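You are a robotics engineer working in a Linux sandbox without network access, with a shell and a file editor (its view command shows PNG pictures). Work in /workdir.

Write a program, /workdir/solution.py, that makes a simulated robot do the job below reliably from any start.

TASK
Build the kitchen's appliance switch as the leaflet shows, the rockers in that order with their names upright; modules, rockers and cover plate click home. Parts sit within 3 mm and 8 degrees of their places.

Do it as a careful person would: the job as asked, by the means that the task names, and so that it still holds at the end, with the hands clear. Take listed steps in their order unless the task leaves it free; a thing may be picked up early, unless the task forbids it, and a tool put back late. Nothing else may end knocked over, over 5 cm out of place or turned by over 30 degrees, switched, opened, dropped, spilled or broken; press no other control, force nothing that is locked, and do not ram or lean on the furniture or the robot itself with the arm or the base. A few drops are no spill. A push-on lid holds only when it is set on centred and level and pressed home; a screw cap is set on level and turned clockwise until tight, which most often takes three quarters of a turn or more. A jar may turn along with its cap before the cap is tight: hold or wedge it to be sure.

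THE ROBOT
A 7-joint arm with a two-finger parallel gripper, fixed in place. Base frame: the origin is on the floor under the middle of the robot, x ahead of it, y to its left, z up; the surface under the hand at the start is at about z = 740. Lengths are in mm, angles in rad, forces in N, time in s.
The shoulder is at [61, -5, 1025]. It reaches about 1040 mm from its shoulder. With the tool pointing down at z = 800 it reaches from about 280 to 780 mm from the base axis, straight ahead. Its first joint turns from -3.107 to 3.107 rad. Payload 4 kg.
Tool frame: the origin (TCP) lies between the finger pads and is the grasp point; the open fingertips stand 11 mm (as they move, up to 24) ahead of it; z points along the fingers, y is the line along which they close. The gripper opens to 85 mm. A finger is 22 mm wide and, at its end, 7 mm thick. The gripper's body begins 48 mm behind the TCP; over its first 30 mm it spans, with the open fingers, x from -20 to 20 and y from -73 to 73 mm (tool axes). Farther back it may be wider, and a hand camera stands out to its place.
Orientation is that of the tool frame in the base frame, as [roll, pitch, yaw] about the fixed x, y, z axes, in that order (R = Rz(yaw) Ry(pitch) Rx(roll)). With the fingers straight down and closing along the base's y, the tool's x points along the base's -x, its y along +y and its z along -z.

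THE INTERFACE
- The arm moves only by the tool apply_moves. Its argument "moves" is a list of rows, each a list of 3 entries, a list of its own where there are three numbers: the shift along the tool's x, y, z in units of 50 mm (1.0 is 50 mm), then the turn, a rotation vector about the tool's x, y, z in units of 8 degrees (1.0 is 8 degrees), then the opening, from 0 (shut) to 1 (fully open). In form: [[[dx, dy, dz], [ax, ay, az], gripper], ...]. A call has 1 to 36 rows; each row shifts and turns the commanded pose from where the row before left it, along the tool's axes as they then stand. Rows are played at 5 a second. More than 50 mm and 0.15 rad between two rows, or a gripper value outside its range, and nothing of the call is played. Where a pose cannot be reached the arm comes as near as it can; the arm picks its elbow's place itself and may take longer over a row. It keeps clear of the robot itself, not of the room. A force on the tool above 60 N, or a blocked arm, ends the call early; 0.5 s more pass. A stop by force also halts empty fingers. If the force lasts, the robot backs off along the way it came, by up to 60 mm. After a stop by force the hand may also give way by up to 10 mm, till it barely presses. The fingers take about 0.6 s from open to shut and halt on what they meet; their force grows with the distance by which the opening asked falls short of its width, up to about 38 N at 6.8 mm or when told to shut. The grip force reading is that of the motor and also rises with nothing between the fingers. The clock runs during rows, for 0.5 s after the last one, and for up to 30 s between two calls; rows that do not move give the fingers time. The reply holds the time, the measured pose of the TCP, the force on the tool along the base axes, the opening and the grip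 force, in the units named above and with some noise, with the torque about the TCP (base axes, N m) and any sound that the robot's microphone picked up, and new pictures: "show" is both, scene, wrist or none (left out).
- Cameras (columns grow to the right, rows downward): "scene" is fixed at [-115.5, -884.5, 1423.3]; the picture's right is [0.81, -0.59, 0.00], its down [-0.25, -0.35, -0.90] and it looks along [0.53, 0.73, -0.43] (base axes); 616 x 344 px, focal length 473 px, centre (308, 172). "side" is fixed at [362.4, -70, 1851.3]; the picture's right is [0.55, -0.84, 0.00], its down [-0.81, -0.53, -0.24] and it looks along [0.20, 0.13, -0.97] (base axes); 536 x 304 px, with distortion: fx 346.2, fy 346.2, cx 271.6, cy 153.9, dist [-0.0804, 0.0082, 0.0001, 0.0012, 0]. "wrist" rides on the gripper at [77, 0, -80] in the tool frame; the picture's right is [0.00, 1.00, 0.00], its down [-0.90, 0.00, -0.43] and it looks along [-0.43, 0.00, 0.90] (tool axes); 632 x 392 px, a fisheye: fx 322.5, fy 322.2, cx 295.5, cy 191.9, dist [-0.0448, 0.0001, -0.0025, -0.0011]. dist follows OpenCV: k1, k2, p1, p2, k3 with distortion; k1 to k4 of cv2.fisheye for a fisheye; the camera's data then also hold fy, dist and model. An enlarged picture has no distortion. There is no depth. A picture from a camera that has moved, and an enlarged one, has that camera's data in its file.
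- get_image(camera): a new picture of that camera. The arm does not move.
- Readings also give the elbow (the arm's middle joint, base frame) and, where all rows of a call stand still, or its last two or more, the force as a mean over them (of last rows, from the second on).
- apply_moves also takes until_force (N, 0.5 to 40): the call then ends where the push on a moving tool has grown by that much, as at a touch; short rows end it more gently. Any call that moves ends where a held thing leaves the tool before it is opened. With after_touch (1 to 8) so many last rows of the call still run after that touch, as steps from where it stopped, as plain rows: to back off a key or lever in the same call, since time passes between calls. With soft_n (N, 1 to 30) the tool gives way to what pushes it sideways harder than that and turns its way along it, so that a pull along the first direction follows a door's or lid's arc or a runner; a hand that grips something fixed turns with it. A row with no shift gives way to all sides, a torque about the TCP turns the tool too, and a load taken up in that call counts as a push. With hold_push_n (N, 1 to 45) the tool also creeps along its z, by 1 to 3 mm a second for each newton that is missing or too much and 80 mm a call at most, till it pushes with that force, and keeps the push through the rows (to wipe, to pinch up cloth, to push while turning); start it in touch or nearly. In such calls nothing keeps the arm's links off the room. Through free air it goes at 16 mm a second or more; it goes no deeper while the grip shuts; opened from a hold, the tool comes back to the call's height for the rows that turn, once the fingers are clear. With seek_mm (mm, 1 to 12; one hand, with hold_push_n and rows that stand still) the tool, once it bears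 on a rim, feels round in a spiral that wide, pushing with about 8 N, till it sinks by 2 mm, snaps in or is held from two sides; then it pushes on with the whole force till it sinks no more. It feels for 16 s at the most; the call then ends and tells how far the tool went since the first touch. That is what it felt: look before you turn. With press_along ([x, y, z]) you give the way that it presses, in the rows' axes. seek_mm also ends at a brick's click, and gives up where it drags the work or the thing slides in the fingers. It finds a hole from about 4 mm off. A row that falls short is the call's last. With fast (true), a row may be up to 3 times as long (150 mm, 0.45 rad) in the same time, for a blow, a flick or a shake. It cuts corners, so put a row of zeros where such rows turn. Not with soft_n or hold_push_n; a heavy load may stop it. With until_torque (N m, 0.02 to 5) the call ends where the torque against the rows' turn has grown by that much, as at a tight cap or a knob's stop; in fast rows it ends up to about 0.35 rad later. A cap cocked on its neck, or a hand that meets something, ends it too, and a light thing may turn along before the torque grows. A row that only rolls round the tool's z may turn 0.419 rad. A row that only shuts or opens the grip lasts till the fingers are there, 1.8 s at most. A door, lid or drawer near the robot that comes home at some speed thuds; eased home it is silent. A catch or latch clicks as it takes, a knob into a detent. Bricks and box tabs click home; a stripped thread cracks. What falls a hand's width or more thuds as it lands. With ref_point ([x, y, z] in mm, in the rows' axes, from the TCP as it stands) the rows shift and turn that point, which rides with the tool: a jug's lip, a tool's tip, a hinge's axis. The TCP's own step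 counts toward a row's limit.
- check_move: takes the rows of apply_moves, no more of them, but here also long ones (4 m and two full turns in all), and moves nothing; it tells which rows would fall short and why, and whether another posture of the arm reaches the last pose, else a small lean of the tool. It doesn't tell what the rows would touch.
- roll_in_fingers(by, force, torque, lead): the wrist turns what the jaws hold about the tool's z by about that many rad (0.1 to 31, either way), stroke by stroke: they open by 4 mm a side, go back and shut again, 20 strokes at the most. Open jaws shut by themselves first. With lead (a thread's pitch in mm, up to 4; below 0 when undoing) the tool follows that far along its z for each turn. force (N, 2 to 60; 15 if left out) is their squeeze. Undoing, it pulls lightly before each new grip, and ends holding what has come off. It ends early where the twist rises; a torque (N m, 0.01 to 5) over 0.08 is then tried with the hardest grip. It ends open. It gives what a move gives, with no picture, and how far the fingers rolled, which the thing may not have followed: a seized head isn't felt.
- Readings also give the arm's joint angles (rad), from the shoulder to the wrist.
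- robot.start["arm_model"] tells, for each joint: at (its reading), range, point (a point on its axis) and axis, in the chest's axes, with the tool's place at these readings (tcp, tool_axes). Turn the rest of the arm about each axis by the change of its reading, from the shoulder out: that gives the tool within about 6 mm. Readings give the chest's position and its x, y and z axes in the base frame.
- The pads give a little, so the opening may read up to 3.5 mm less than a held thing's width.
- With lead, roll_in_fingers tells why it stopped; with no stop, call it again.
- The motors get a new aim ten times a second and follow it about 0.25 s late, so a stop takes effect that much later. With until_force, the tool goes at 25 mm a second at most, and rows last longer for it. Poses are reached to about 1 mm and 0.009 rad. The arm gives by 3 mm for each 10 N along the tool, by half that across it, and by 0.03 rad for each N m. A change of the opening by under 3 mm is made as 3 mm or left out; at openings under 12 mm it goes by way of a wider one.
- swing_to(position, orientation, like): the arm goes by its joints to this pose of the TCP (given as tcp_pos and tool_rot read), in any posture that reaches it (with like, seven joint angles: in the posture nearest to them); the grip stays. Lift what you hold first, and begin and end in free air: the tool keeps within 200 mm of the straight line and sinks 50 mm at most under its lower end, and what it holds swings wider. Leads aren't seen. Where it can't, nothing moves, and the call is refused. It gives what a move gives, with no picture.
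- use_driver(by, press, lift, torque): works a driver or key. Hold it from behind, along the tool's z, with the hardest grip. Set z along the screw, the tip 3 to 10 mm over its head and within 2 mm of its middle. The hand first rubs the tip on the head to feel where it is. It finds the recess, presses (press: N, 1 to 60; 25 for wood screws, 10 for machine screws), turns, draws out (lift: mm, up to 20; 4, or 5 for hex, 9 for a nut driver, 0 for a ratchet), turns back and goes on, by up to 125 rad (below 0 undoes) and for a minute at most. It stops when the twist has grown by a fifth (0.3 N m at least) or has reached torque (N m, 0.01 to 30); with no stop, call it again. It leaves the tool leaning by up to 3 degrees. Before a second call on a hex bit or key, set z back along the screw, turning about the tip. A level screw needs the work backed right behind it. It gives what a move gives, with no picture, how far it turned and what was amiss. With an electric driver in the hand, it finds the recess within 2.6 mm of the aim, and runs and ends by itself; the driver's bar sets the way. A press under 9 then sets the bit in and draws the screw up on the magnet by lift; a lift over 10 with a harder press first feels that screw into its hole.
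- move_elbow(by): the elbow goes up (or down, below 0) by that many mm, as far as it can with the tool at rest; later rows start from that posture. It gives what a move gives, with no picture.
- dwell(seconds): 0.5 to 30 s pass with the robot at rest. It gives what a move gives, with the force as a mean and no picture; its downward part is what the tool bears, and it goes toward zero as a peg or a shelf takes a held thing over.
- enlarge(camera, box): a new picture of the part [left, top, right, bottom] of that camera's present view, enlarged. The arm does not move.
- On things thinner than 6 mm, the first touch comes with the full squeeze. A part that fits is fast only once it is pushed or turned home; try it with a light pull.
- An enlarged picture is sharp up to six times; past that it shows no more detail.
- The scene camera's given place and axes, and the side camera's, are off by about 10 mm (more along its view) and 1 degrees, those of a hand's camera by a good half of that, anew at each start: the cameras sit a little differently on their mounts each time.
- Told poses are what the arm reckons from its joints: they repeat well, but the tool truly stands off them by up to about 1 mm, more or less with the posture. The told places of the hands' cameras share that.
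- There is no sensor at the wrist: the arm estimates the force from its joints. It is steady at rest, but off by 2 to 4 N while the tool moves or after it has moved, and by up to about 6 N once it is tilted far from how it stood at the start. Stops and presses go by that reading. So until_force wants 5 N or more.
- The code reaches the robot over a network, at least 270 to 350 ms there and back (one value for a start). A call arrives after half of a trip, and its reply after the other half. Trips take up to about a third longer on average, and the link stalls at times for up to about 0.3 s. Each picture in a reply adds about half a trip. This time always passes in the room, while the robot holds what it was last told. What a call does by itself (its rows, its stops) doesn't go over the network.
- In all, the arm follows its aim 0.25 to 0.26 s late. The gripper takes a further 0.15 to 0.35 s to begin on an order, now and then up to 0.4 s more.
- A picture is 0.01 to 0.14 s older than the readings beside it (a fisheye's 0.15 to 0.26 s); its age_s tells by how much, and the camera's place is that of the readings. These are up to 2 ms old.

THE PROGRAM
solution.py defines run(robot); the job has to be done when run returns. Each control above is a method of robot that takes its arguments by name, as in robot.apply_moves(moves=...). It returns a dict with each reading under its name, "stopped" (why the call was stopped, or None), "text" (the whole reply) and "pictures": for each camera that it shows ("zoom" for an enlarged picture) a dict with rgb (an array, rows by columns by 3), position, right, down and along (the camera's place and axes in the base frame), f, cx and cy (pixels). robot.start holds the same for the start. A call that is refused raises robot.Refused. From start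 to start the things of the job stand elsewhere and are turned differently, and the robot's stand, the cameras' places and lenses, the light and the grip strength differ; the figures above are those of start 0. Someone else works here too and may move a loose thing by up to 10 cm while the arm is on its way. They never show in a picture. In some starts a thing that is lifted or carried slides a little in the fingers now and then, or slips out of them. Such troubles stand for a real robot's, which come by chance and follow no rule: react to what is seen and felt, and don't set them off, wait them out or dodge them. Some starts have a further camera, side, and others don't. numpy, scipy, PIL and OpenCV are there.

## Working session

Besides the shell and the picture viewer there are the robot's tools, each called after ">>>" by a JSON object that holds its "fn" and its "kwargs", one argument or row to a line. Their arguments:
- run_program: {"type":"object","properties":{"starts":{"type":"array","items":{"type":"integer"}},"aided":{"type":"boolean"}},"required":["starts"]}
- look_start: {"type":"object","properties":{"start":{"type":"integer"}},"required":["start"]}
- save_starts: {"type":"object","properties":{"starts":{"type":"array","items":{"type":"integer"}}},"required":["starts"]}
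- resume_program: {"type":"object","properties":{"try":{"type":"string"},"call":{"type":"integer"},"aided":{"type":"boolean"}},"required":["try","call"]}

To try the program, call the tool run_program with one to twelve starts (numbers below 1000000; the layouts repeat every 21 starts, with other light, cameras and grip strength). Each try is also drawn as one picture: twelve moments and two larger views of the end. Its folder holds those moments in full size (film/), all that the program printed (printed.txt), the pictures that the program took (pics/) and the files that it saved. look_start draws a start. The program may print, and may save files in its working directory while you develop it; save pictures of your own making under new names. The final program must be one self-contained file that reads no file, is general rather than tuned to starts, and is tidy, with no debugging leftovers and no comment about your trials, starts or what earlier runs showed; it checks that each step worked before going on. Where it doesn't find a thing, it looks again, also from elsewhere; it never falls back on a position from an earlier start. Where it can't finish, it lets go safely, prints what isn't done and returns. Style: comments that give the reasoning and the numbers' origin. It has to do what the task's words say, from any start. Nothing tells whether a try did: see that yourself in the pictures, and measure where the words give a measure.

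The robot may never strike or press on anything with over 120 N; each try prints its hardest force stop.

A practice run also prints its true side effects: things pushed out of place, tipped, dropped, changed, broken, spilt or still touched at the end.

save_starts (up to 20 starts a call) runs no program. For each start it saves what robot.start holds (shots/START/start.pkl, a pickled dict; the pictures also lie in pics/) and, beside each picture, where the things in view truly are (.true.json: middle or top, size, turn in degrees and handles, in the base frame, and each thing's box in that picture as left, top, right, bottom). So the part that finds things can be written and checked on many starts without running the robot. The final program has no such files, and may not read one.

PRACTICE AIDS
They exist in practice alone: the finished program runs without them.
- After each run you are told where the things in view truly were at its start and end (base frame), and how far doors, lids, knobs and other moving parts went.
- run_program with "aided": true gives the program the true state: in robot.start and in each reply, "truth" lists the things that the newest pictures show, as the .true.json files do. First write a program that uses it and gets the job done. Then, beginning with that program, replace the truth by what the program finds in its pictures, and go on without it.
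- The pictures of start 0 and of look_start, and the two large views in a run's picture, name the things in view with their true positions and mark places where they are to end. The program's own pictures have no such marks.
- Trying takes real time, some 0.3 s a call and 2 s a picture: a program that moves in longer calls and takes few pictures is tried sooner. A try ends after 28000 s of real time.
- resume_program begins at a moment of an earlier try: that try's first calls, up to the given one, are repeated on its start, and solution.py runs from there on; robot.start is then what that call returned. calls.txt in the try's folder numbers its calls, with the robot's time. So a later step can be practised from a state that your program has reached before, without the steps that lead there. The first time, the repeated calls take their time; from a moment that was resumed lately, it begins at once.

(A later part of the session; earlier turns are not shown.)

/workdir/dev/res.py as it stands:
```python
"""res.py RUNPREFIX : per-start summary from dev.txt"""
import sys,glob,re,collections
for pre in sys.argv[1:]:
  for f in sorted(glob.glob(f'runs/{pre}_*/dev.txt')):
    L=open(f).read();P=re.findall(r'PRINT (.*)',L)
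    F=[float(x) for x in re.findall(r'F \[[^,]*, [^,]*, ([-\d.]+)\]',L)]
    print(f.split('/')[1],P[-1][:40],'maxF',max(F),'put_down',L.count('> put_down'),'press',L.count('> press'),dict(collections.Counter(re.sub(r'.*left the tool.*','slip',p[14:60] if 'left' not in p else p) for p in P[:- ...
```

```bash
cd /workdir; ls; ls dev dev/src; wc -l dev/src/*; cat dev/build.sh; python dev/res.py 025
```

```text
dev
dev.txt
pics
runs
shots
solution.py
start0
dev:
a.png
b.png
build.sh
core.py
dims.pkl
dims.py
dims2.py
dry.py
exp0.py
exp1.py
handov.py
harness.py
ikstudy.py
log.py
mc.py
meas.py
mont.py
ov.py
ov_scene_0.png
ov_scene_12.png
ov_side_0.png
ov_side_12.png
ov_wrist_0.png
ov_wrist_12.png
pads.py
replay.py
res.py
src
sub.py
sweep_exp.py
t_fall.py
t_fg.py
t_hand.py
t_height.py
t_leaf.py
t_lean.py
t_loop.py
t_mask.py
t_one.py
t_reach.py
t_rec.py
t_sat.py
t_slip.py
t_track.py
t_track2.py
t_track3.py
t_white.py
t_white2.py
tracks_010_start0.pkl
tracks_010_start1.pkl
v6.py
why.py
worlds.pkl
worlds.py
x_drop.py
x_open.py
x_survey.py

dev/src:
10_base.py
20_shapes.py
30_view.py
40_arm.py
50_bench.py
60_grasp.py
70_job.py
   97 dev/src/10_base.py
  181 dev/src/20_shapes.py
  272 dev/src/30_view.py
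  280 dev/src/40_arm.py
  336 dev/src/50_bench.py
   80 dev/src/60_grasp.py
  528 dev/src/70_job.py
 1774 total
#!/bin/bash
# build.sh: core only; build.sh dev [extra]: solution with harness; build.sh final
cd /workdir; cat dev/src/*.py > dev/core.py
[ "$1" = dev ] && cat dev/core.py dev/harness.py $2 > solution.py
[ "$1" = final ] && cp dev/core.py solution.py
true
025_start200 The switch is built. maxF 36.3 put_down 0 press 11 {'slip': 2}
025_start201 The switch is built. maxF 35.6 put_down 0 press 11 {'slip': 2}
025_start202 The switch is built. maxF 36.6 put_down 0 press 11 {'slip': 1}
025_start203 The switch is built. maxF 36.5 put_down 0 press 11 {'the fingers did not close on the module.': 1}
025_start204 The switch is built. maxF 36.4 put_down 0 press 11 {'slip': 1, 'the fingers did not close on the module.': 1}
025_start205 The switch is built. maxF 45.1 put_down 0 press 11 {}
025_start206 The switch is built. maxF 36.0 put_down 0 press 11 {'slip': 1}
025_start207 The switch is built. maxF 36.5 put_down 0 press 11 {'the module is no longer where it was.': 1, 'the green rocker must be taken another way.': 1}
025_start208 The switch is built. maxF 46.4 put_down 0 press 11 {}
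025_start209 The switch is built. maxF 36.9 put_down 0 press 11 {}
025_start210 The switch is built. maxF 37.3 put_down 0 press 11 {}
025_start211 The switch is built. maxF 37.1 put_down 0 press 11 {}
```

```bash
cd /workdir; cat dev/src/10_base.py dev/src/20_shapes.py
```

```text
"""Build the five-gang appliance switch that the leaflet shows.

The hand camera finds every part by fitting its known outline to enlarged
pictures. A part that lies on its side, or too far out for a hand that points
straight down, is first set upright on a free spot. Each part is then taken
from above, measured again in the fingers over its seat, set in and pressed
until it snaps. Lengths are in mm, angles in rad, forces in N; a pose is a
4 x 4 matrix in the robot's base frame unless its name says otherwise.
"""
import itertools
from contextlib import suppress
from functools import cached_property

import cv2
import numpy as np
from scipy import ndimage
from scipy.optimize import least_squares, linear_sum_assignment
from scipy.spatial import ConvexHull
from scipy.spatial.transform import Rotation

DEG = np.pi / 180
X, Y, Z = np.eye(3)


class Trouble(Exception):
    """A step did not work; the caller may look again and try otherwise."""


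# ---------------------------------------------------------------- geometry

def pose(rotation=np.eye(3), position=(0, 0, 0)):
    matrix = np.eye(4)
    matrix[:3, :3], matrix[:3, 3] = rotation, position
    return matrix


def shift(*position):
    return pose(position=np.ravel(position))


def turn(vector):
    return pose(Rotation.from_rotvec(vector).as_matrix())


def nudge(step):
    """The pose of a six-vector: a shift, then a rotation vector."""
    return shift(step[:3]) @ turn(step[3:])


def inverse(matrix):
    return pose(matrix[:3, :3].T, -matrix[:3, :3].T @ matrix[:3, 3])


def carry(matrix, points):
    return np.asarray(points) @ matrix[:3, :3].T + matrix[:3, 3]


def difference(a, b):
    """The six-vector that leads from pose a to pose b, in a's axes."""
    step = inverse(a) @ b
    return np.r_[step[:3, 3], Rotation.from_matrix(step[:3, :3]).as_rotvec()]


def length(vectors):
    return np.linalg.norm(vectors, axis=-1)


def unit(vectors):
    return vectors / np.maximum(length(vectors), 1e-9)[..., None]


def wrap(angle):
    return (angle + np.pi) % (2 * np.pi) - np.pi


def heading(vector):
    return np.arctan2(vector[1], vector[0])


def swing(a, b):
    """The shortest rotation vector that takes unit vector a to unit vector b."""
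    axis = np.cross(a, b)
    if length(axis) < 1e-9 and a @ b < 0:
        return np.pi * unit(np.cross(a, a[[1, 2, 0]] + [0.1, 0, 0]))
    return unit(axis) * np.arctan2(length(axis), a @ b)


def ring(half_x, half_y, z, x=0.0, y=0.0):
    """The corners of a level rectangle."""
    return np.array([[x + i * half_x, y + j * half_y, z]
                     for i, j in ((-1, -1), (1, -1), (1, 1), (-1, 1))], float)


def block(x0, x1, y0, y1, z0, z1):
    return np.array(list(itertools.product((x0, x1), (y0, y1), (z0, z1))), float)


# ---------------------------------------------------------------- the things

def wires(*rings):
    """The edges round each ring of corners, and from each ring to the next."""
    rings = np.array(rings)
    around = np.stack([rings, np.roll(rings, -1, 1)], 2).reshape(-1, 2, 3)
    across = np.stack([rings[:-1], rings[1:]], 2).reshape(-1, 2, 3)
    return np.vstack([around, across])


def circle(radius, x, z):
    angles = np.arange(12) * 30 * DEG
    return wires(np.c_[x + radius * np.cos(angles), radius * np.sin(angles), np.full(12, z)])


def walls(outer_x, outer_y, inner_x, inner_y, z0, z1):
    """Four blocks round a rectangular opening."""
    half = [block(-outer_x, outer_x, inner_y, outer_y, z0, z1),
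            block(inner_x, outer_x, -outer_y, outer_y, z0, z1)]
    return half + [corners * [-1, -1, 1] for corners in half]


def faces(corners):
    """The planes (outward normal, offset) that bound a convex solid."""
    return np.unique(ConvexHull(corners).equations.round(6), axis=0)


def hidden(points, eye, solids, depth=1.0):
    """Whether a solid lies on the line from the eye, up to `depth` times the way to each point."""
    result = np.zeros(points.shape[:-1], bool)
    for planes in solids:
        # The solid counts as 0.1 mm smaller, so that it does not hide its own edges.
        height = eye @ planes[:, :3].T + planes[:, 3] + 0.1
        climb = (points - eye) @ planes[:, :3].T
        share = -height / np.where(np.abs(climb) < 1e-9, 1e-9, climb)
        result |= np.where(climb < -1e-9, share, 0).max(-1) < np.where(climb >= -1e-9, share, depth).min(-1)
    return result


class Shape:
    """A rigid thing: convex solids, the edges that a picture may show, and how to hold it.

    A grip is (middle, closing axis, width, half size of the faces that the pads meet).
    A mark tells front from back: a point on it and a plain point to either side.
    """

    def __init__(self, name, solids, edges, grips=(), mark=None):
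        self.name, self.solids, self.grips, self.mark = name, solids, grips, mark
        self.planes = [faces(corners) for corners in solids]
        self.corners = np.vstack(solids)
        low, high = self.corners.min(0), self.corners.max(0)
        self.middle, self.radius = (low + high) / 2, length(high - low) / 2
        self.edges = edges = np.vstack(edges)
        spans = edges[:, 1] - edges[:, 0]
        self.step = 1.3 + self.radius / 25      # between edge points, and between the places of a search
        counts = np.ceil(length(spans) / self.step).astype(int)
        self.points = np.vstack([edge[0] + np.outer((np.arange(count) + 0.5) / count, span)
                                 for edge, span, count in zip(edges, spans, counts)])
        self.directions = np.repeat(unit(spans), counts, 0)
        # Points in and closely round the thing: there a picture shows either it or the table.
        rim = 4 + self.radius / 10
        self.cloud = np.random.default_rng(0).uniform(low - rim, high + rim, (250, 3))
        # A loose part may lie on any side, upright first; the long ones do not stand on end.
        sides = [side for side in (-Z, Z, X, -X, Y, -Y) if abs(side @ (high - low)) < 60] if grips else [-Z]
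        self.rests = [self.rest(side) for side in sides]

    def rest(self, side):
        """The pose of the thing as it lies with that side on the plane z = 0, over the origin."""
        planes = faces(self.corners - self.middle)
        lowest = planes[np.argmax(planes[:, :3] @ side / -planes[:, 3])]
        return shift(0, 0, -lowest[3]) @ turn(swing(lowest[:3], -Z)) @ shift(-self.middle)

    def joined(self, part, offset):
        """This shape with a part mounted on it."""
        return Shape(self.name, self.solids + [carry(offset, corners) for corners in part.solids],
                     [self.edges, carry(offset, part.edges)])


# The kit's sizes, measured from close pictures. x runs along the row of five
# and y away from the reader; a part's origin is in the face that it is seated on.
PITCH = 25.0
WINDOWS = PITCH * np.arange(-2, 3)
ARROW = np.array([[0, -45, -40], [15, -33, -40], [-15, -33, -40]], float)

BOX = Shape(        # with its board; the origin is in the middle of the box's top
    "box",
    [block(-115, 115, -50, 50, -52, -40), block(-78, -72, -3, 3, 0, 7), block(72, 78, -3, 3, 0, 7),
     *walls(88, 29, 66, 23, -40, 0)],
    [wires(ring(115, 50, -52), ring(115, 50, -40)), wires(ring(88, 29, -40), ring(88, 29, 0)),
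     wires(ring(66, 23, -40), ring(66, 23, 0)), wires(ARROW), circle(3, -75, 0), circle(3, 75, 0)],
    mark=np.array([[0, -39, -40], [-22, -39, -40], [22, -39, -40]], float))

FRAME = Shape(
    "frame",
    walls(84, 25, 60.8, 18.3, 0, 8) + [block(x + 10.8, x + 14.2, -19, 19, 0, 7.5) for x in WINDOWS[:4]],
    [wires(ring(84, 25, 0), ring(84, 25, 8)), circle(3.6, -75, 8), circle(3.6, 75, 8)]
    + [wires(ring(*size, x)) for x in WINDOWS for size in ((11.8, 19.3, 8), (10.8, 18.3, 7), (10.8, 18.3, 0))],
    [((0, 0, 4), Y, 50.0, (84, 0, 4)), ((0, 0, 4), X, 28.4, (0, 18, 4))])

FLANGE = [ring(12, 21, 0), ring(12, 21, 8)]
BODY = [ring(10.5, 18, 0), ring(10.5, 18, -25.4), ring(8.9, 16.4, -27)]
NUB = [ring(6, 10, 8), ring(6, 10, 11.8), ring(4.8, 8.8, 13)]
MODULE = Shape(
    "module",
    [np.vstack(rings) for rings in (FLANGE, BODY, NUB)],
    [wires(*rings) for rings in (FLANGE, BODY, NUB)],
    [((0, 0, 4), Y, 42.0, (12, 0, 4)), ((0, 0, 4), X, 24.0, (0, 21, 4)), ((0, 0, -7), Z, 40.0, (5, 9, 0))])

CAP = [ring(11.5, 15, 0), ring(11.5, 15, 11), ring(10.5, 14, 12)]
NAME_BAR = ring(6, 1.5, 12, y=9)
ROCKER = Shape(
    "rocker",
    [np.vstack(CAP)],
    [wires(*CAP), wires(NAME_BAR), wires(ring(6.3, 10.3, 0)), wires(ring(7.3, 11.3, 0))],
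    [((0, 0, 6), Y, 30.0, (11, 0, 6)), ((0, 0, 6), X, 23.0, (0, 15, 6)), ((0, 0, 6), Z, 12.0, (10, 14, 0))],
    mark=np.array([[0, 9, 12], [-8.3, 9, 12], [8.3, 9, 12]]))

COVER = Shape(
    "cover",
    walls(88, 29, 62.5, 16, 17, 20) + walls(88, 29, 85, 26, 0, 17),
    [wires(ring(88, 29, 0), ring(88, 29, 20)), wires(ring(62.5, 16, 20)), wires(ring(85, 26, 0))],
    [((0, 0, 10), Y, 58.0, (88, 0, 10)), ((75, 0, 15), X, 25.5, (0, 16, 5)), ((-75, 0, 15), X, 25.5, (0, 16, 5))])

# An A3 sheet that leans back on its foot plate; the origin is under the middle of its lower edge.
SHEET = shift(0, 0, 8) @ turn(60 * DEG * X)
PAGE = carry(SHEET, ring(210, 148.5, 0, y=148.5))
LEAFLET = Shape("leaflet", [np.vstack([PAGE, PAGE + [0, 4, 0], block(-210, 210, 0, 193, 0, 0)])], [wires(PAGE)])
# On the sheet: the middle of the row of rockers in the view 'from above', and its pitch.
PANEL, PANEL_PITCH = np.array([126.0, 62.0, 0.0]), 15.0


def fingertip(gap):
    """How far the tips stand ahead of the TCP: the fingers swing on links of 57 mm."""
    return np.sqrt(57.15 ** 2 - (gap / 2 - 5.6) ** 2) - 32.75


def finger_solids(gap):
    """What hides things from the hand camera: pads, their backs and the links, in tool axes."""
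    tip, face = fingertip(gap), gap / 2
    half = [block(-11.5, 11.5, face - 0.3, face + 8, tip - 40, tip + 0.5),
            block(-9, 9, face + 6, face + 17, tip - 45, tip - 4),
            np.vstack([block(-16, 16, face - 2, face + 30, tip - 60, tip - 42), block(-20, 20, 5, 74, -95, -85)])]
    return half + [corners * [1, -1, 1] for corners in half]


class Thing:
    """Something on the bench or in the fingers."""

    def __init__(self, shape, place, name=None, fallen=False):
        self.shape, self.place, self.name = shape, place, name or shape.name
        self.loose = bool(shape.grips)
        self.fallen = fallen    # it does not lie flat on the bench, but on or against something

    @property
    def middle(self):
        return carry(self.place, self.shape.middle)

    @property
    def up(self):
        """The upward direction in the thing's own axes."""
        return self.place[2, :3]

    @property
    def rest(self):
        """That rest of its shape which is nearest to how it lies."""
        return max(self.shape.rests, key=lambda rest: rest[2, :3] @ self.up)

    @property
    def solids(self):
        return [carry(self.place, corners) for corners in self.shape.solids]

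    def distance(self, points):
        """How far these points are from the thing, at least."""
        local = carry(inverse(self.place), points)
        result = length(local - self.shape.middle) - self.shape.radius
        near = result < 100
        exact = np.min([(local[near] @ planes[:, :3].T + planes[:, 3]).max(-1) for planes in self.shape.planes], 0)
        result[near] = np.maximum(result[near], exact)
        return result
```

```bash
cd /workdir; cat dev/src/30_view.py
```

```text
# ---------------------------------------------------------------- pictures

ANY_WAY = [10, 10, 10, 0.1, 0.1, 0.2]      # how far a thing that need not lie flat may be from a guess
TOP_TINTS = np.array([0.10, 0.23])          # of the bench's green top, in white light


def sample(image, pixels):
    """The image's values at these places, blended between pixels; zero outside."""
    flat = pixels.reshape(-1, pixels.shape[-2], 2).astype(np.float32)
    values = cv2.remap(image, flat, None, cv2.INTER_LINEAR)
    return values.reshape(pixels.shape[:-1] + image.shape[2:])


def blur(image, sigma):
    return cv2.GaussianBlur(image, (0, 0), sigma)


def tints(rgb):
    """How far green outweighs red, and how far blue; as logarithms, which shadows do not change."""
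    logs = np.log(rgb + 3)
    return logs[..., 1:2] - logs[..., ::2]


def white_balance(picture):
    """The gains that take the light's colour cast out, judged by the bench's top in this picture.

    Warm or cool light moves the two tints against each other, as 1.6 to 1.
    Summed in that ratio they give about 0.45 for the top and 0 for grey, in any light.
    """
    rgb = blur(np.float32(picture["rgb"]), 2)
    found = tints(rgb[(rgb.min(-1) > 30) & (rgb.max(-1) < 250)])
    green = found[found @ [1, 1.6] > 0.3]
    red, blue = np.exp(np.median(green, 0) - TOP_TINTS) if len(green) > rgb[..., 0].size / 50 else (1, 1)
    return np.float32([red, 1, blue])


def square(reach, step, across=X, along=Y):
    """A grid of offsets in a plane."""
    marks = np.arange(-round(reach / step), round(reach / step) + 1) * step
    return np.array([i * across + j * along for i in marks for j in marks])


def flat_spread(height, tilt=None):
    """How far a thing that lies on a plane may be from a guess: anywhere along it, hardly off it."""
    tilt = tilt or 0.003 + 0.002 * height
    return [10, 10, height, tilt, tilt, 0.2]


def distinct(scored, count, angle):
    """The first so many poses of a list of (score, pose) that are turned from each other by this angle."""
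    chosen = []
    for _, place in scored:
        if all(np.trace(place[:3, :3].T @ other[:3, :3]) < 1 + 2 * np.cos(angle) for other in chosen):
            chosen.append(place)
        if len(chosen) == count:
            break
    return chosen


class View:
    """A picture from the hand camera, plain (fisheye) or enlarged, and what blocks its sight."""

    def __init__(self, picture, gains, mount, tool, gap):
        axes = Rotation.from_matrix(np.array([picture[key] for key in ("right", "down", "along")]).T)
        self.told = pose(axes.as_matrix(), picture["position"])
        self.camera = self.told @ mount
        self.eye = self.camera[:3, 3]
        self.focal = np.array([picture["f"], picture.get("fy", picture["f"])])
        self.centre = np.array([picture["cx"], picture["cy"]]) - 0.5
        self.bend = np.r_[1, picture["dist"]] if picture.get("model") == "fisheye" else None
        self.rgb = np.float32(picture["rgb"]) * gains
        self.size = np.array(self.rgb.shape[1::-1])
        # A camera's grain grows with the root of the brightness, so in the root it is even.
        self.root = blur(np.sqrt(self.rgb + 4), 1.0)
        self.slopes = [cv2.Sobel(self.root, cv2.CV_32F, i, 1 - i, scale=1 / 8) for i in (1, 0)]
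        self.grain = float(np.median(length(np.dstack(self.slopes))))
        self.fingers = [carry(tool, corners) for corners in finger_solids(gap)]
        self.screens = list(self.fingers)

    def project(self, points):
        local = carry(inverse(self.camera), points)
        if self.bend is None:
            return local[..., :2] / np.maximum(local[..., 2:], 1) * self.focal + self.centre
        angle = np.minimum(np.arctan2(length(local[..., :2]), local[..., 2]), 1.4)
        radius = angle * np.polyval(self.bend[::-1], angle ** 2)
        return unit(local[..., :2]) * radius[..., None] * self.focal + self.centre

    def ground(self, pixels, z):
        """Where the rays of these pixels meet the level z."""
        flat = (np.asarray(pixels, float) - self.centre) / self.focal
        if self.bend is not None:
            angles = np.linspace(0, 1.4, 200)
            angle = np.interp(length(flat), angles * np.polyval(self.bend[::-1], angles ** 2), angles)
            flat = unit(flat) * np.tan(angle)[..., None]
        rays = np.insert(flat, 2, 1, -1) @ self.camera[:3, :3].T
        return self.eye + rays * ((z - self.eye[2]) / np.minimum(rays[..., 2], -1e-3))[..., None]

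    @property
    def pixels(self):
        return np.stack(np.meshgrid(*map(np.arange, self.size)), -1)

    def borrow(self, other, image, z):
        """An image that belongs to another view, as it would look in this one if all lay at the level z."""
        return sample(image, other.project(self.ground(self.pixels, z)))

    def changes(self, earlier, z):
        """For each pixel, from -1 where it looks as in an earlier view from this pose to 1 where it does not."""
        then = self.borrow(earlier, earlier.root, z)
        then *= np.median(self.root / np.maximum(then, 1), (0, 1))      # the exposure may differ
        # The two poses may differ by 1 mm, so a pixel may look like any of its neighbours.
        near = np.ones((5, 5), np.uint8)
        excess = np.maximum(self.root - cv2.dilate(then, near), cv2.erode(then, near) - self.root).max(-1)
        return np.clip((excess - 0.5) / 0.3, -1, np.where(cv2.erode(then, near).min(-1) > 1, self.foreign, -1))

    def scale(self, point):
        """Pixels for each mm, at this point."""
        return self.focal[0] / length(point - self.eye)

    def holds(self, points, margin=4):
        """Whether these points are inside the picture; a fisheye's ends 58 degrees off its axis."""
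        pixels = self.project(points)
        return (((pixels > margin) & (pixels < self.size - 1 - margin)).all(-1)
                & (unit(points - self.eye) @ self.camera[:3, 2] > np.cos(58 * DEG)))

    def shows(self, points):
        return self.holds(points) & ~hidden(points, self.eye, [faces(corners) for corners in self.screens])

    def paint(self, solids):
        """The mask of the pixels that these solids cover."""
        mask = np.zeros(self.rgb.shape[:2], np.uint8)
        for corners in solids:
            # A fisheye bends straight edges, so points along them are projected too.
            points = np.linspace(corners[:, None], corners[None], 7).reshape(-1, 3)
            points = points[unit(points - self.eye) @ self.camera[:3, 2] > 0.2]
            if len(points) > 2:
                cv2.fillConvexPoly(mask, cv2.convexHull(self.project(points).round().astype(np.int32)), 1)
        return mask > 0

    @cached_property
    def foreign(self):
        """For each pixel, from -1 where it shows the bench's green top to 1 where it does not.

        Hue tells more than brightness, which shadows change. Sunlight tints the
        top in patches, so each pixel is compared with the green ones round it.
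        """
        rgb = blur(self.rgb, 0.8 if self.bend is not None else 2.5)
        look = np.dstack([tints(rgb), np.log(rgb[..., 1] + 3) / 7])
        green = (look[..., 0] > 0) & (look[..., 1] > 0.07) & (look[..., 0] + look[..., 1] > 0.22)
        if green.mean() < 0.02:
            return np.ones(green.shape, np.float32)
        usual = np.median(look[green], 0)
        odd = length(look - usual) / 2
        for _ in range(3):
            weight = (green & (odd < 0.1)).astype(np.float32)[..., None]
            wide = blur(cv2.resize(np.dstack([(look - usual) * weight, weight]), None, fx=1 / 8, fy=1 / 8,
                                   interpolation=cv2.INTER_AREA), 3 if self.bend is not None else 10)
            odd = length(look - usual - cv2.resize(wide[..., :3] / (wide[..., 3:] + 0.02), tuple(self.size)))
        return np.clip((odd - 0.14) / 0.05, -1, 1).astype(np.float32)

    def outline(self, shape, place, others=True):
        """The shape's edge points that are in sight, their pixels, and the edges' normals there."""
        points = carry(place, shape.points)
        seen = ~hidden(shape.points, carry(inverse(place), self.eye), shape.planes)
        if others:
            seen &= self.shows(points)
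        pixels = self.project(points[seen])
        along = unit(self.project(carry(place, shape.points + 0.1 * shape.directions)[seen]) - pixels)
        return points[seen], pixels, along[:, ::-1] * [1, -1]

    def ridges(self, pixels, normals, reach):
        """Where picture edges cross each normal, in pixels from its point, and how clearly (0 to 1)."""
        steps = np.arange(-reach - 2, reach + 3.0)
        spots = pixels[:, None] + steps[:, None] * normals[:, None]
        along = normals[:, None, ::-1] * [1, -1]
        profile = sum(sample(self.root, spots + aside * along) for aside in (-3, -1.5, 0, 1.5, 3)) / 5
        slope = length(profile[:, 2:] - profile[:, :-2]) / 2
        before, here, after = slope[:, :-2], slope[:, 1:-1], slope[:, 2:]
        peak = (here > before) & (here >= after)
        offsets = steps[2:-2] + 0.5 * peak * (before - after) / np.minimum(before - 2 * here + after, -1e-6)
        return offsets, peak * here ** 3 / (here ** 3 + (2 * self.grain) ** 3)

    def contrast(self, shape, place, offsets=np.zeros((1, 3))):
        """How well the shape parts 'not table' from 'table' (1 at best), for each shift of it."""
        inside = hidden(shape.cloud, carry(inverse(place), self.eye), shape.planes, 9.0)
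        values = sample(self.clear_foreign, self.project(carry(place, shape.cloud) + offsets[:, None]))
        return (values[:, inside].mean(1) - values[:, ~inside].mean(1)) / 2

    def marked(self, shape, place):
        """From 0.3 if the shape's mark stands out where it should, to -0.3 if it does so at the other end."""
        if shape.mark is None:
            return 0.0
        evidence = []
        for points in (shape.mark, shape.mark * [-1, -1, 1]):
            mark, left, right = sample(self.root, self.project(carry(place, points)))
            seen = self.shows(carry(place, points)) & ~hidden(points, carry(inverse(place), self.eye), shape.planes)
            evidence.append(np.clip(min(length(mark - left), length(mark - right)) / 2, 0, 1) - 0.5 if seen.all() else 0)
        return 0.4 * evidence[0] - 0.2 * evidence[1]

    def favour(self, shape, place):
        """What decides between poses that fit alike: the mark, and that the flat frame seldom turns on its back."""
        return self.marked(shape, place) / 2 - 0.2 * (shape is FRAME and place[2, 2] < 0)

    @cached_property
    def clear_foreign(self):
        return self.foreign * ~self.paint(self.screens)

    def search(self, shape, places, offsets, step, on_table):
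        """Score each place at each offset (a grid `step` mm wide); the best score and pose for each place."""
        sx, sy = self.slopes
        sigma = max(1.0, 0.4 * step * self.scale(carry(places[0], shape.middle)))
        # The doubled angle of the picture's slope tells an edge's direction, whichever side is brighter.
        tensor = blur(np.dstack([(sx * sx - sy * sy).sum(2), 2 * (sx * sy).sum(2), (sx * sx + sy * sy).sum(2)]), sigma)
        field = tensor[..., :2] / (tensor[..., 2:] + (2 * self.grain) ** 2) * ~self.paint(self.screens)[..., None]
        results = []
        for place in places:
            points, _, normals = self.outline(shape, place, others=False)
            doubled = np.c_[normals[:, 0] ** 2 - normals[:, 1] ** 2, 2 * normals[:, 0] * normals[:, 1]]
            scores = (sample(field, self.project(points[::2] + offsets[:, None])) * doubled[::2]).sum(2).mean(1)
            if on_table:
                scores += self.contrast(shape, place, offsets)
            results.append((scores.max(), shift(offsets[scores.argmax()]) @ place))
        return sorted(results, key=lambda result: -result[0])

    def search_all_round(self, shape, point):
        """The pose of a thing near this point that may be tilted in any way, and its share of edge points that fit.

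        Round each rest many poses are scored coarsely; the best are shaken, less and less, and scored more finely.
        """
        random, ray, fits = np.random.default_rng(0), unit(point - self.eye), []
        for rest in shape.rests:
            places = [shift(point) @ turn(random.normal(0, [0.35, 0.35, 0])) @ turn(random.uniform(0, 2 * np.pi) * Z)
                      @ pose(rest[:3, :3]) @ shift(-shape.middle) for _ in range(400)]
            for step, shake in zip(np.geomspace(shape.radius / 6, shape.step / 2, 4), (0.15, 0.08, 0.04, 0)):
                best = distinct(self.search(shape, places, square(2 * step, step), step, True), 5, 0.25)
                places = best + [shift(carry(place, shape.middle) + ray * random.normal(0, 120 * shake))
                                 @ turn(random.normal(0, shake, 3)) @ pose(place[:3, :3]) @ shift(-shape.middle)
                                 for place in best for _ in range(30)]
            fits += [self.fit(shape, place, ANY_WAY, reach=1.5 * shape.step) for place in best]
        # Seen edge-on, a flat part would fit any straight line; so the more points fit, the better.
        merits = [(share - 0.6 + self.contrast(shape, place)[0] / 2 + self.favour(shape, place)) * np.sqrt(count)
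                  for place, share, count in fits]
        return fits[np.argmax(merits)][:2]

    def fit(self, shape, guess, spread, axes=np.eye(3), reach=4.0):
        """Draw the shape's edges onto the picture's, from up to `reach` mm off.

        `spread` is how far the guess may be off (three shifts, three turns, along `axes`).
        Gives the pose, the share of the edge points in sight that lie on an edge, and their number.
        """
        anchor = pose(axes, carry(guess, shape.middle))
        local, step, place = inverse(anchor) @ guess, np.zeros(6), guess
        probes = np.array([0.01] * 3 + [1e-4] * 3)
        # Edges are found to a pixel or so, and the parts' own are rounded by a few tenths of a mm.
        widest, finest = np.maximum([2, 1.2], np.array([reach / 2, 0.25]) * self.scale(anchor[:3, 3]))
        for width in np.r_[np.geomspace(max(widest, finest), finest, 8), finest, finest]:
            points, pixels, normals = self.outline(shape, place)
            if len(points) < 20:
                return guess, 0.0, 0
            offsets, clearness = self.ridges(pixels, normals, int(2.5 * width) + 1)
            pull = clearness * np.exp(-0.5 * (offsets / width) ** 2)
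            aim = (pull * offsets).sum(1) / (pull.sum(1) + 1e-9)
            # In a wide search whole edges err alike, so the guess must count for more there.
            weight = np.minimum(pull.sum(1), 1) * finest / width ** 3
            own = carry(inverse(place), points)
            rates = np.array([((self.project(carry(anchor @ nudge(step + change) @ local, own)) - pixels)
                               * normals).sum(1) for change in np.diag(probes)]) / probes[:, None]
            step = step + np.linalg.solve((rates * weight) @ rates.T + np.diag(np.power(spread, -2.0)),
                                          (rates * weight) @ aim - step / np.square(spread))
            place = anchor @ nudge(step) @ local
        return place, float(pull.max(1).mean()), len(points)
```

```bash
cd /workdir; cat dev/src/40_arm.py
```

```text
# ---------------------------------------------------------------- the arm

DOWN = turn(np.pi * X)      # fingers straight down, the camera toward +x
HAND_LENGTH = 310           # from the wrist's centre to the TCP, by the arm's model
# The arm swings its elbow aside when a wrist joint comes within about 0.3 rad
# of its end or the upper arm stands upright, it is slow and soft when stretched,
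# and a wrist that straightens may flip over; so plans keep inside this.
JOINT_LOW = np.array([-2.7, 0.15, -2.7, 0.22, -1.85, 0.24, -2.65])
JOINT_HIGH = np.array([2.7, 1.9, 2.7, 2.33, 1.85, 1.82, 2.65])
SLACK = 0.06        # on a path, which does not end in quite the posture that was planned for its goal
ROW_MM, ROW_RAD = 45.0, 0.14    # a little under the limits of one row


def hand_spheres(gap):
    """Spheres (x, y, z, radius in tool axes) that cover fingers, links, body and camera."""
    tip, face = fingertip(gap), gap / 2
    half = [(x, face + 3.75, tip - back, 4.0) for x in (-7, 0, 7) for back in (4, 13, 23, 33)]
    half += [(0, face + 8, tip - 13, 7.5), (0, face + 9, tip - 27, 8.5), (0, face + 14, tip - 41, 12)]
    # The outer link runs from the finger's heel to a knuckle that swings forward as the fingers shut.
    heel, knuckle = np.array([face + 25.7, tip - 51]), np.array([57.5 + gap / 16, -63.5 - gap / 3.6])
    half += [(x, *spot, 10.5) for x in (-6, 6) for spot in np.linspace(heel, knuckle, 4)]
    half += [(x, *spot, 11) for x in (-12, 12) for spot in np.linspace([face + 8, tip - 45], [13, -77], 4)]
    half += [(0, 42, -82, 20), (0, 12, -92, 38), (55, 22, -140, 29)]
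    middle = [(0, 0, -125, 47), (0, 0, -165, 51), (84, 0, -96, 26), (-42, 0, -100, 33)]
    half = np.array(half, float)
    return np.vstack([half, half * [1, -1, 1, 1], middle])


class Chain:
    """The arm's kinematics, for many postures at once."""

    def __init__(self, start):
        model = start["arm_model"]
        chest = pose(np.array(start["chest axes"]).T, start["chest position"])
        self.zero = np.array(model["at"])
        self.points = carry(chest, model["point"])
        self.axes = unit(np.array(model["axis"]) @ chest[:3, :3].T)
        self.cross = np.array([np.cross(np.eye(3), axis) for axis in self.axes])
        axes = Rotation.from_matrix(np.array(model["tool_axes"]).T).as_matrix()
        self.tool = chest @ pose(axes, model["tcp"])
        self.hub = self.points[0] * [1, 1, 0]       # on the floor, under the first joint

    def forward(self, joints):
        """The tool's poses, and each joint's point and axis."""
        moved = np.tile(np.eye(4), (len(joints), 1, 1))
        link = moved.copy()
        points, axes = np.empty((2, len(joints), 7, 3))
        for i, (point, cross) in enumerate(zip(self.points, self.cross)):
            points[:, i] = moved[:, :3, :3] @ point + moved[:, :3, 3]
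            axes[:, i] = moved[:, :3, :3] @ self.axes[i]
            angle = (joints[:, i] - self.zero[i])[:, None, None]
            link[:, :3, :3] = np.eye(3) + np.sin(angle) * cross + (1 - np.cos(angle)) * (cross @ cross)
            link[:, :3, 3] = point - link[:, :3, :3] @ point
            moved = moved @ link
        return moved @ self.tool, points, axes

    def approach(self, joints, goals, rounds, free=np.ones(7)):
        """Move toward the goals by least joint motion, as the arm itself does.

        Gives the joints, their points, and whether each goal was met.
        """
        for i in range(rounds + 1):
            tools, points, axes = self.forward(joints)
            twist = Rotation.from_matrix(goals[:, :3, :3] @ tools[:, :3, :3].transpose(0, 2, 1))
            error = np.hstack([(goals[:, :3, 3] - tools[:, :3, 3]) / 1000, twist.as_rotvec()])
            if i == rounds:
                break
            lever = np.cross(axes, tools[:, None, :3, 3] - points) / 1000
            columns = np.concatenate([lever, axes], 2) * free[:, None]
            square = columns.transpose(0, 2, 1) @ columns + 2e-5 * np.eye(6)
            step = (columns @ np.linalg.solve(square, error[..., None]))[..., 0]
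            joints = joints + step / np.maximum(1, np.abs(step).max(1, keepdims=True) / 0.35)
        return joints, points, (length(error[:, :3]) < 0.002) & (length(error[:, 3:]) < 0.01)

    def solve(self, goals, slack=0.0):
        """Postures with the elbow on top for these tool poses, their points, and which are inside the limits."""
        wrist = goals[:, :3, 3] - HAND_LENGTH * goals[:, :3, 2] - self.hub
        bearing = np.arctan2(wrist[:, 1], wrist[:, 0])
        joints = np.tile([0, 0.8, 0, 1.2, 0, 1.0, 0], (len(goals), 1))
        joints[:, 0] = bearing
        joints[:, 6] = wrap(self.twists(goals) + heading((goals[:, :3, 3] - self.hub).T) - bearing)
        joints, points, met = self.approach(joints, goals, 16, np.array([1, 1, 0.3, 1, 1, 1, 1]))
        return joints, points, met & (self.excess(joints) < slack).all(1)

    @staticmethod
    def excess(joints):
        """How far each joint is outside the planning limits."""
        return np.maximum(JOINT_LOW - joints, joints - JOINT_HIGH)

    def twists(self, tools):
        return self.to_polar(tools)[:, 5]

    def to_polar(self, tools):
        """Radius, bearing, height, the tool's lean (a level rotation vector) and its twist.

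        Lean and twist count from 'straight down, camera outward', where the last
        joint is at zero; a path that is straight in these numbers suits the arm.
        """
        offset = tools[:, :3, 3] - self.hub
        bearing = heading(offset.T)
        local = Rotation.from_rotvec(np.outer(-bearing, Z)).as_matrix() @ tools[:, :3, :3]
        axis = np.cross(-Z, local[:, :, 2])
        lean = unit(axis) * np.arctan2(length(axis), -local[:, 2, 2])[:, None]
        upright = Rotation.from_rotvec(-lean).as_matrix() @ local
        return np.c_[length(offset[:, :2]), bearing, offset[:, 2], lean[:, :2], heading(upright[:, :, 0].T)]

    def from_polar(self, polar):
        radius, bearing, height, lean_x, lean_y, twist = np.atleast_2d(polar).T
        rotation = (Rotation.from_rotvec(np.outer(bearing, Z))
                    * Rotation.from_rotvec(np.c_[lean_x, lean_y, 0 * twist])
                    * Rotation.from_rotvec(np.outer(twist, Z)))
        tools = np.tile(np.eye(4), (len(radius), 1, 1))
        tools[:, :3, :3] = rotation.as_matrix() @ DOWN[:3, :3]
        tools[:, :3, 3] = self.hub + np.c_[radius * np.cos(bearing), radius * np.sin(bearing), height]
        return tools

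    @staticmethod
    def spheres(points):
        """Centres of spheres along upper arm, forearm and wrist."""
        spans = [(1, 3, np.linspace(0.3, 1, 8)), (3, 5, np.linspace(0.15, 1, 7)), (5, 6, np.array([0.3, 0.6]))]
        return np.concatenate([points[:, None, a] + (points[:, b] - points[:, a])[:, None] * share[:, None]
                               for a, b, share in spans], 1)


def line(a, b, step_mm=ROW_MM):
    """Poses on the straight way from a to b, one for each row."""
    step = difference(a, b)
    count = int(np.ceil(max(length(step[:3]) / step_mm, length(step[3:]) / ROW_RAD, 1e-6)))
    return [a @ nudge(step * (i + 1) / count) for i in range(count)]


def through(corners, poses):
    """Poses, one for each row, on straight legs between corners whose coordinates `poses` turns into tool poses."""
    path = []
    for here, there in zip(corners, corners[1:]):
        fine = poses(np.linspace(here, there, 9))
        steps = np.array([difference(a, b) for a, b in zip(fine, fine[1:])])
        count = int(np.ceil(8 * max(length(steps[:, :3]).max() / ROW_MM, length(steps[:, 3:]).max() / ROW_RAD) - 0.01))
        # Each later leg begins with a row at rest, or the lagging arm would cut the corner.
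        if count:
            path += list(poses(np.linspace(here, there, count + 1)))[not path:]
    return path


class Arm:
    """Plays paths on the robot and keeps its latest readings."""

    def __init__(self, robot):
        self.robot, self.chain = robot, Chain(robot.start)
        self.snapped = False
        self.note(robot.start)
        # Rows count from the commanded pose, which differs from the measured one under load.
        self.aim, self.opening = self.tool, 85.0

    def note(self, reply):
        self.tool = pose(Rotation.from_euler("xyz", reply["tool_rot"]).as_matrix(), reply["tcp_pos"])
        self.joints, self.gap = np.array(reply["joint angles"]), reply["finger_gap"]
        self.push = reply["ft_force"][2]
        self.snapped |= "snap" in str(reply.get("heard"))

    def order(self, control, **arguments):
        try:
            reply = control(**arguments)
        except self.robot.Refused as refusal:
            raise Trouble(f"the robot refused a move ({refusal})") from None
        self.note(reply)
        return reply["stopped"]

    def play(self, path, opening=None, **options):
        """Follow the poses, one a row; gives the reason if the robot stopped early."""
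        if opening is not None:
            self.opening = float(np.clip(opening, 0, 85))
        steps = [difference(a, b) for a, b in zip([self.aim] + path, path)]
        rows = [[(step[:3] / 50).tolist(), (step[3:] / (8 * DEG)).tolist(), self.opening / 85] for step in steps]
        for first in range(0, len(rows), 36):
            stopped = self.order(self.robot.apply_moves, moves=rows[first:first + 36], **options)
            if stopped:
                self.aim = self.tool
                return stopped
        self.aim = path[-1]
        return None

    def off(self, goal):
        return length(self.tool[:3, 3] - goal[:3, 3])

    def settle(self):
        """Pressing moves the commanded pose by an unknown amount; a free tool at rest shows where it is."""
        if self.off(self.aim) > 2.5:
            self.play([self.aim] * 3)       # a stretched arm is slow to come to rest
        if self.off(self.aim) > 2.5 and abs(self.push) < 8:
            self.aim = self.tool

    def follow(self, path, opening=None):
        """A move through free air."""
        stopped = self.play(path, opening)
        if not stopped:
            self.settle()
            if self.aim is not path[-1]:
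                stopped = self.play(line(self.aim, path[-1]))
        if stopped or self.off(path[-1]) > 8:
            self.aim = self.tool
            raise Trouble(f"the arm did not get there ({stopped or 'out of reach'})")

    def go(self, goal):
        self.follow(line(self.aim, goal))

    def grip(self, opening):
        self.play([self.aim], opening)

    def rise(self, height):
        self.play(line(self.aim, shift(0, 0, height) @ self.aim, 25))
        self.settle()

    def feel(self, goal, force=8, speed=25):
        """Go toward the goal until something resists; whether it did. The force reading wanders by 4 N."""
        return bool(self.play(line(self.aim, goal, speed / 5), until_force=force))

    def lift_elbow(self):
        """Plans count on an elbow on top of the arm, but it drifts aside over many moves."""
        points = self.chain.forward(self.joints[None])[1][0]
        aside = unit(np.cross(Z, points[5] - points[1])) @ (points[3] - points[1])
        if abs(aside) > 70:
            self.order(self.robot.move_elbow, by=200)

    def unwind(self, height):
        """No path leads out of a posture beyond the limits: go up to this height, and by the joints to a plain one."""
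        if self.chain.excess(self.joints).max() < SLACK:
            return
        self.rise(max(0, height - self.aim[2, 3]))
        plain = self.chain.from_polar([520, heading(self.tool[:3, 3] - self.chain.hub), height, 0, 0, 0])
        self.order(self.robot.swing_to, position=plain[0, :3, 3].tolist(), like=self.chain.solve(plain)[0][0].tolist(),
                   orientation=Rotation.from_matrix(plain[0, :3, :3]).as_euler("xyz").tolist())
        self.aim = self.tool

    def ways(self, joints, start, goal):
        """Paths from start to goal. Low ones come first, so that a part which slips has not far to fall."""
        chain = self.chain
        a, b = chain.to_polar(np.array([start, goal]))
        a[5] = joints[6] + wrap(a[5] - joints[6])
        seeds = np.repeat([joints, chain.solve(goal[None])[0][0]], 2, 0)
        for lift in (None, 0, 40, 90, 160, 250, 340):
            corners = np.array([a, a, b, b])
            if lift is not None:
                corners[1:3, 2] = max(a[2], b[2]) + lift
            # A hand that leans far must change its lean as the arm draws in; then straight by the joints is best.
            postures, _, met = chain.approach(seeds, chain.from_polar(corners), 8)
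            yield through(corners, chain.from_polar)
            if met.all():
                yield through(postures, lambda postures: chain.forward(postures)[0])
            for radius in (600, 480):
                corners[1:3, 0] = radius
                yield through(corners, chain.from_polar)

    def route(self, joints, start, goal, room):
        """A path from start to goal that the arm can follow with room to spare, or None.

        `room` tells for tool poses and arm points how far they stay from everything.
        """
        for way in self.ways(joints, start, goal):
            if self.rehearse(joints, [start, *way, goal], room):
                return way + [goal]
        return None

    def rehearse(self, joints, path, room):
        """Whether all of this path is in reach and as free as its ends, up to 20 mm."""
        tools = np.array([a @ nudge(difference(a, b) * share) for a, b in zip(path, path[1:]) for share in (0, 0.5)]
                         + path[-1:])
        free = room(tools, None)
        if free.min() < min(20, free[0] - 2, free[-1] - 2):
            return False
        postures, skeletons, allowed = joints[None], [], np.maximum(self.chain.excess(joints), 0) + SLACK
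        for tool in tools:
            postures, points, met = self.chain.approach(postures, tool[None], 3)
            if not met[0] or (self.chain.excess(postures) > allowed).any():
                return False
            skeletons.append(points[0])
        free = room(None, np.array(skeletons))
        return free.min() >= min(0, free[0] - 2)
```

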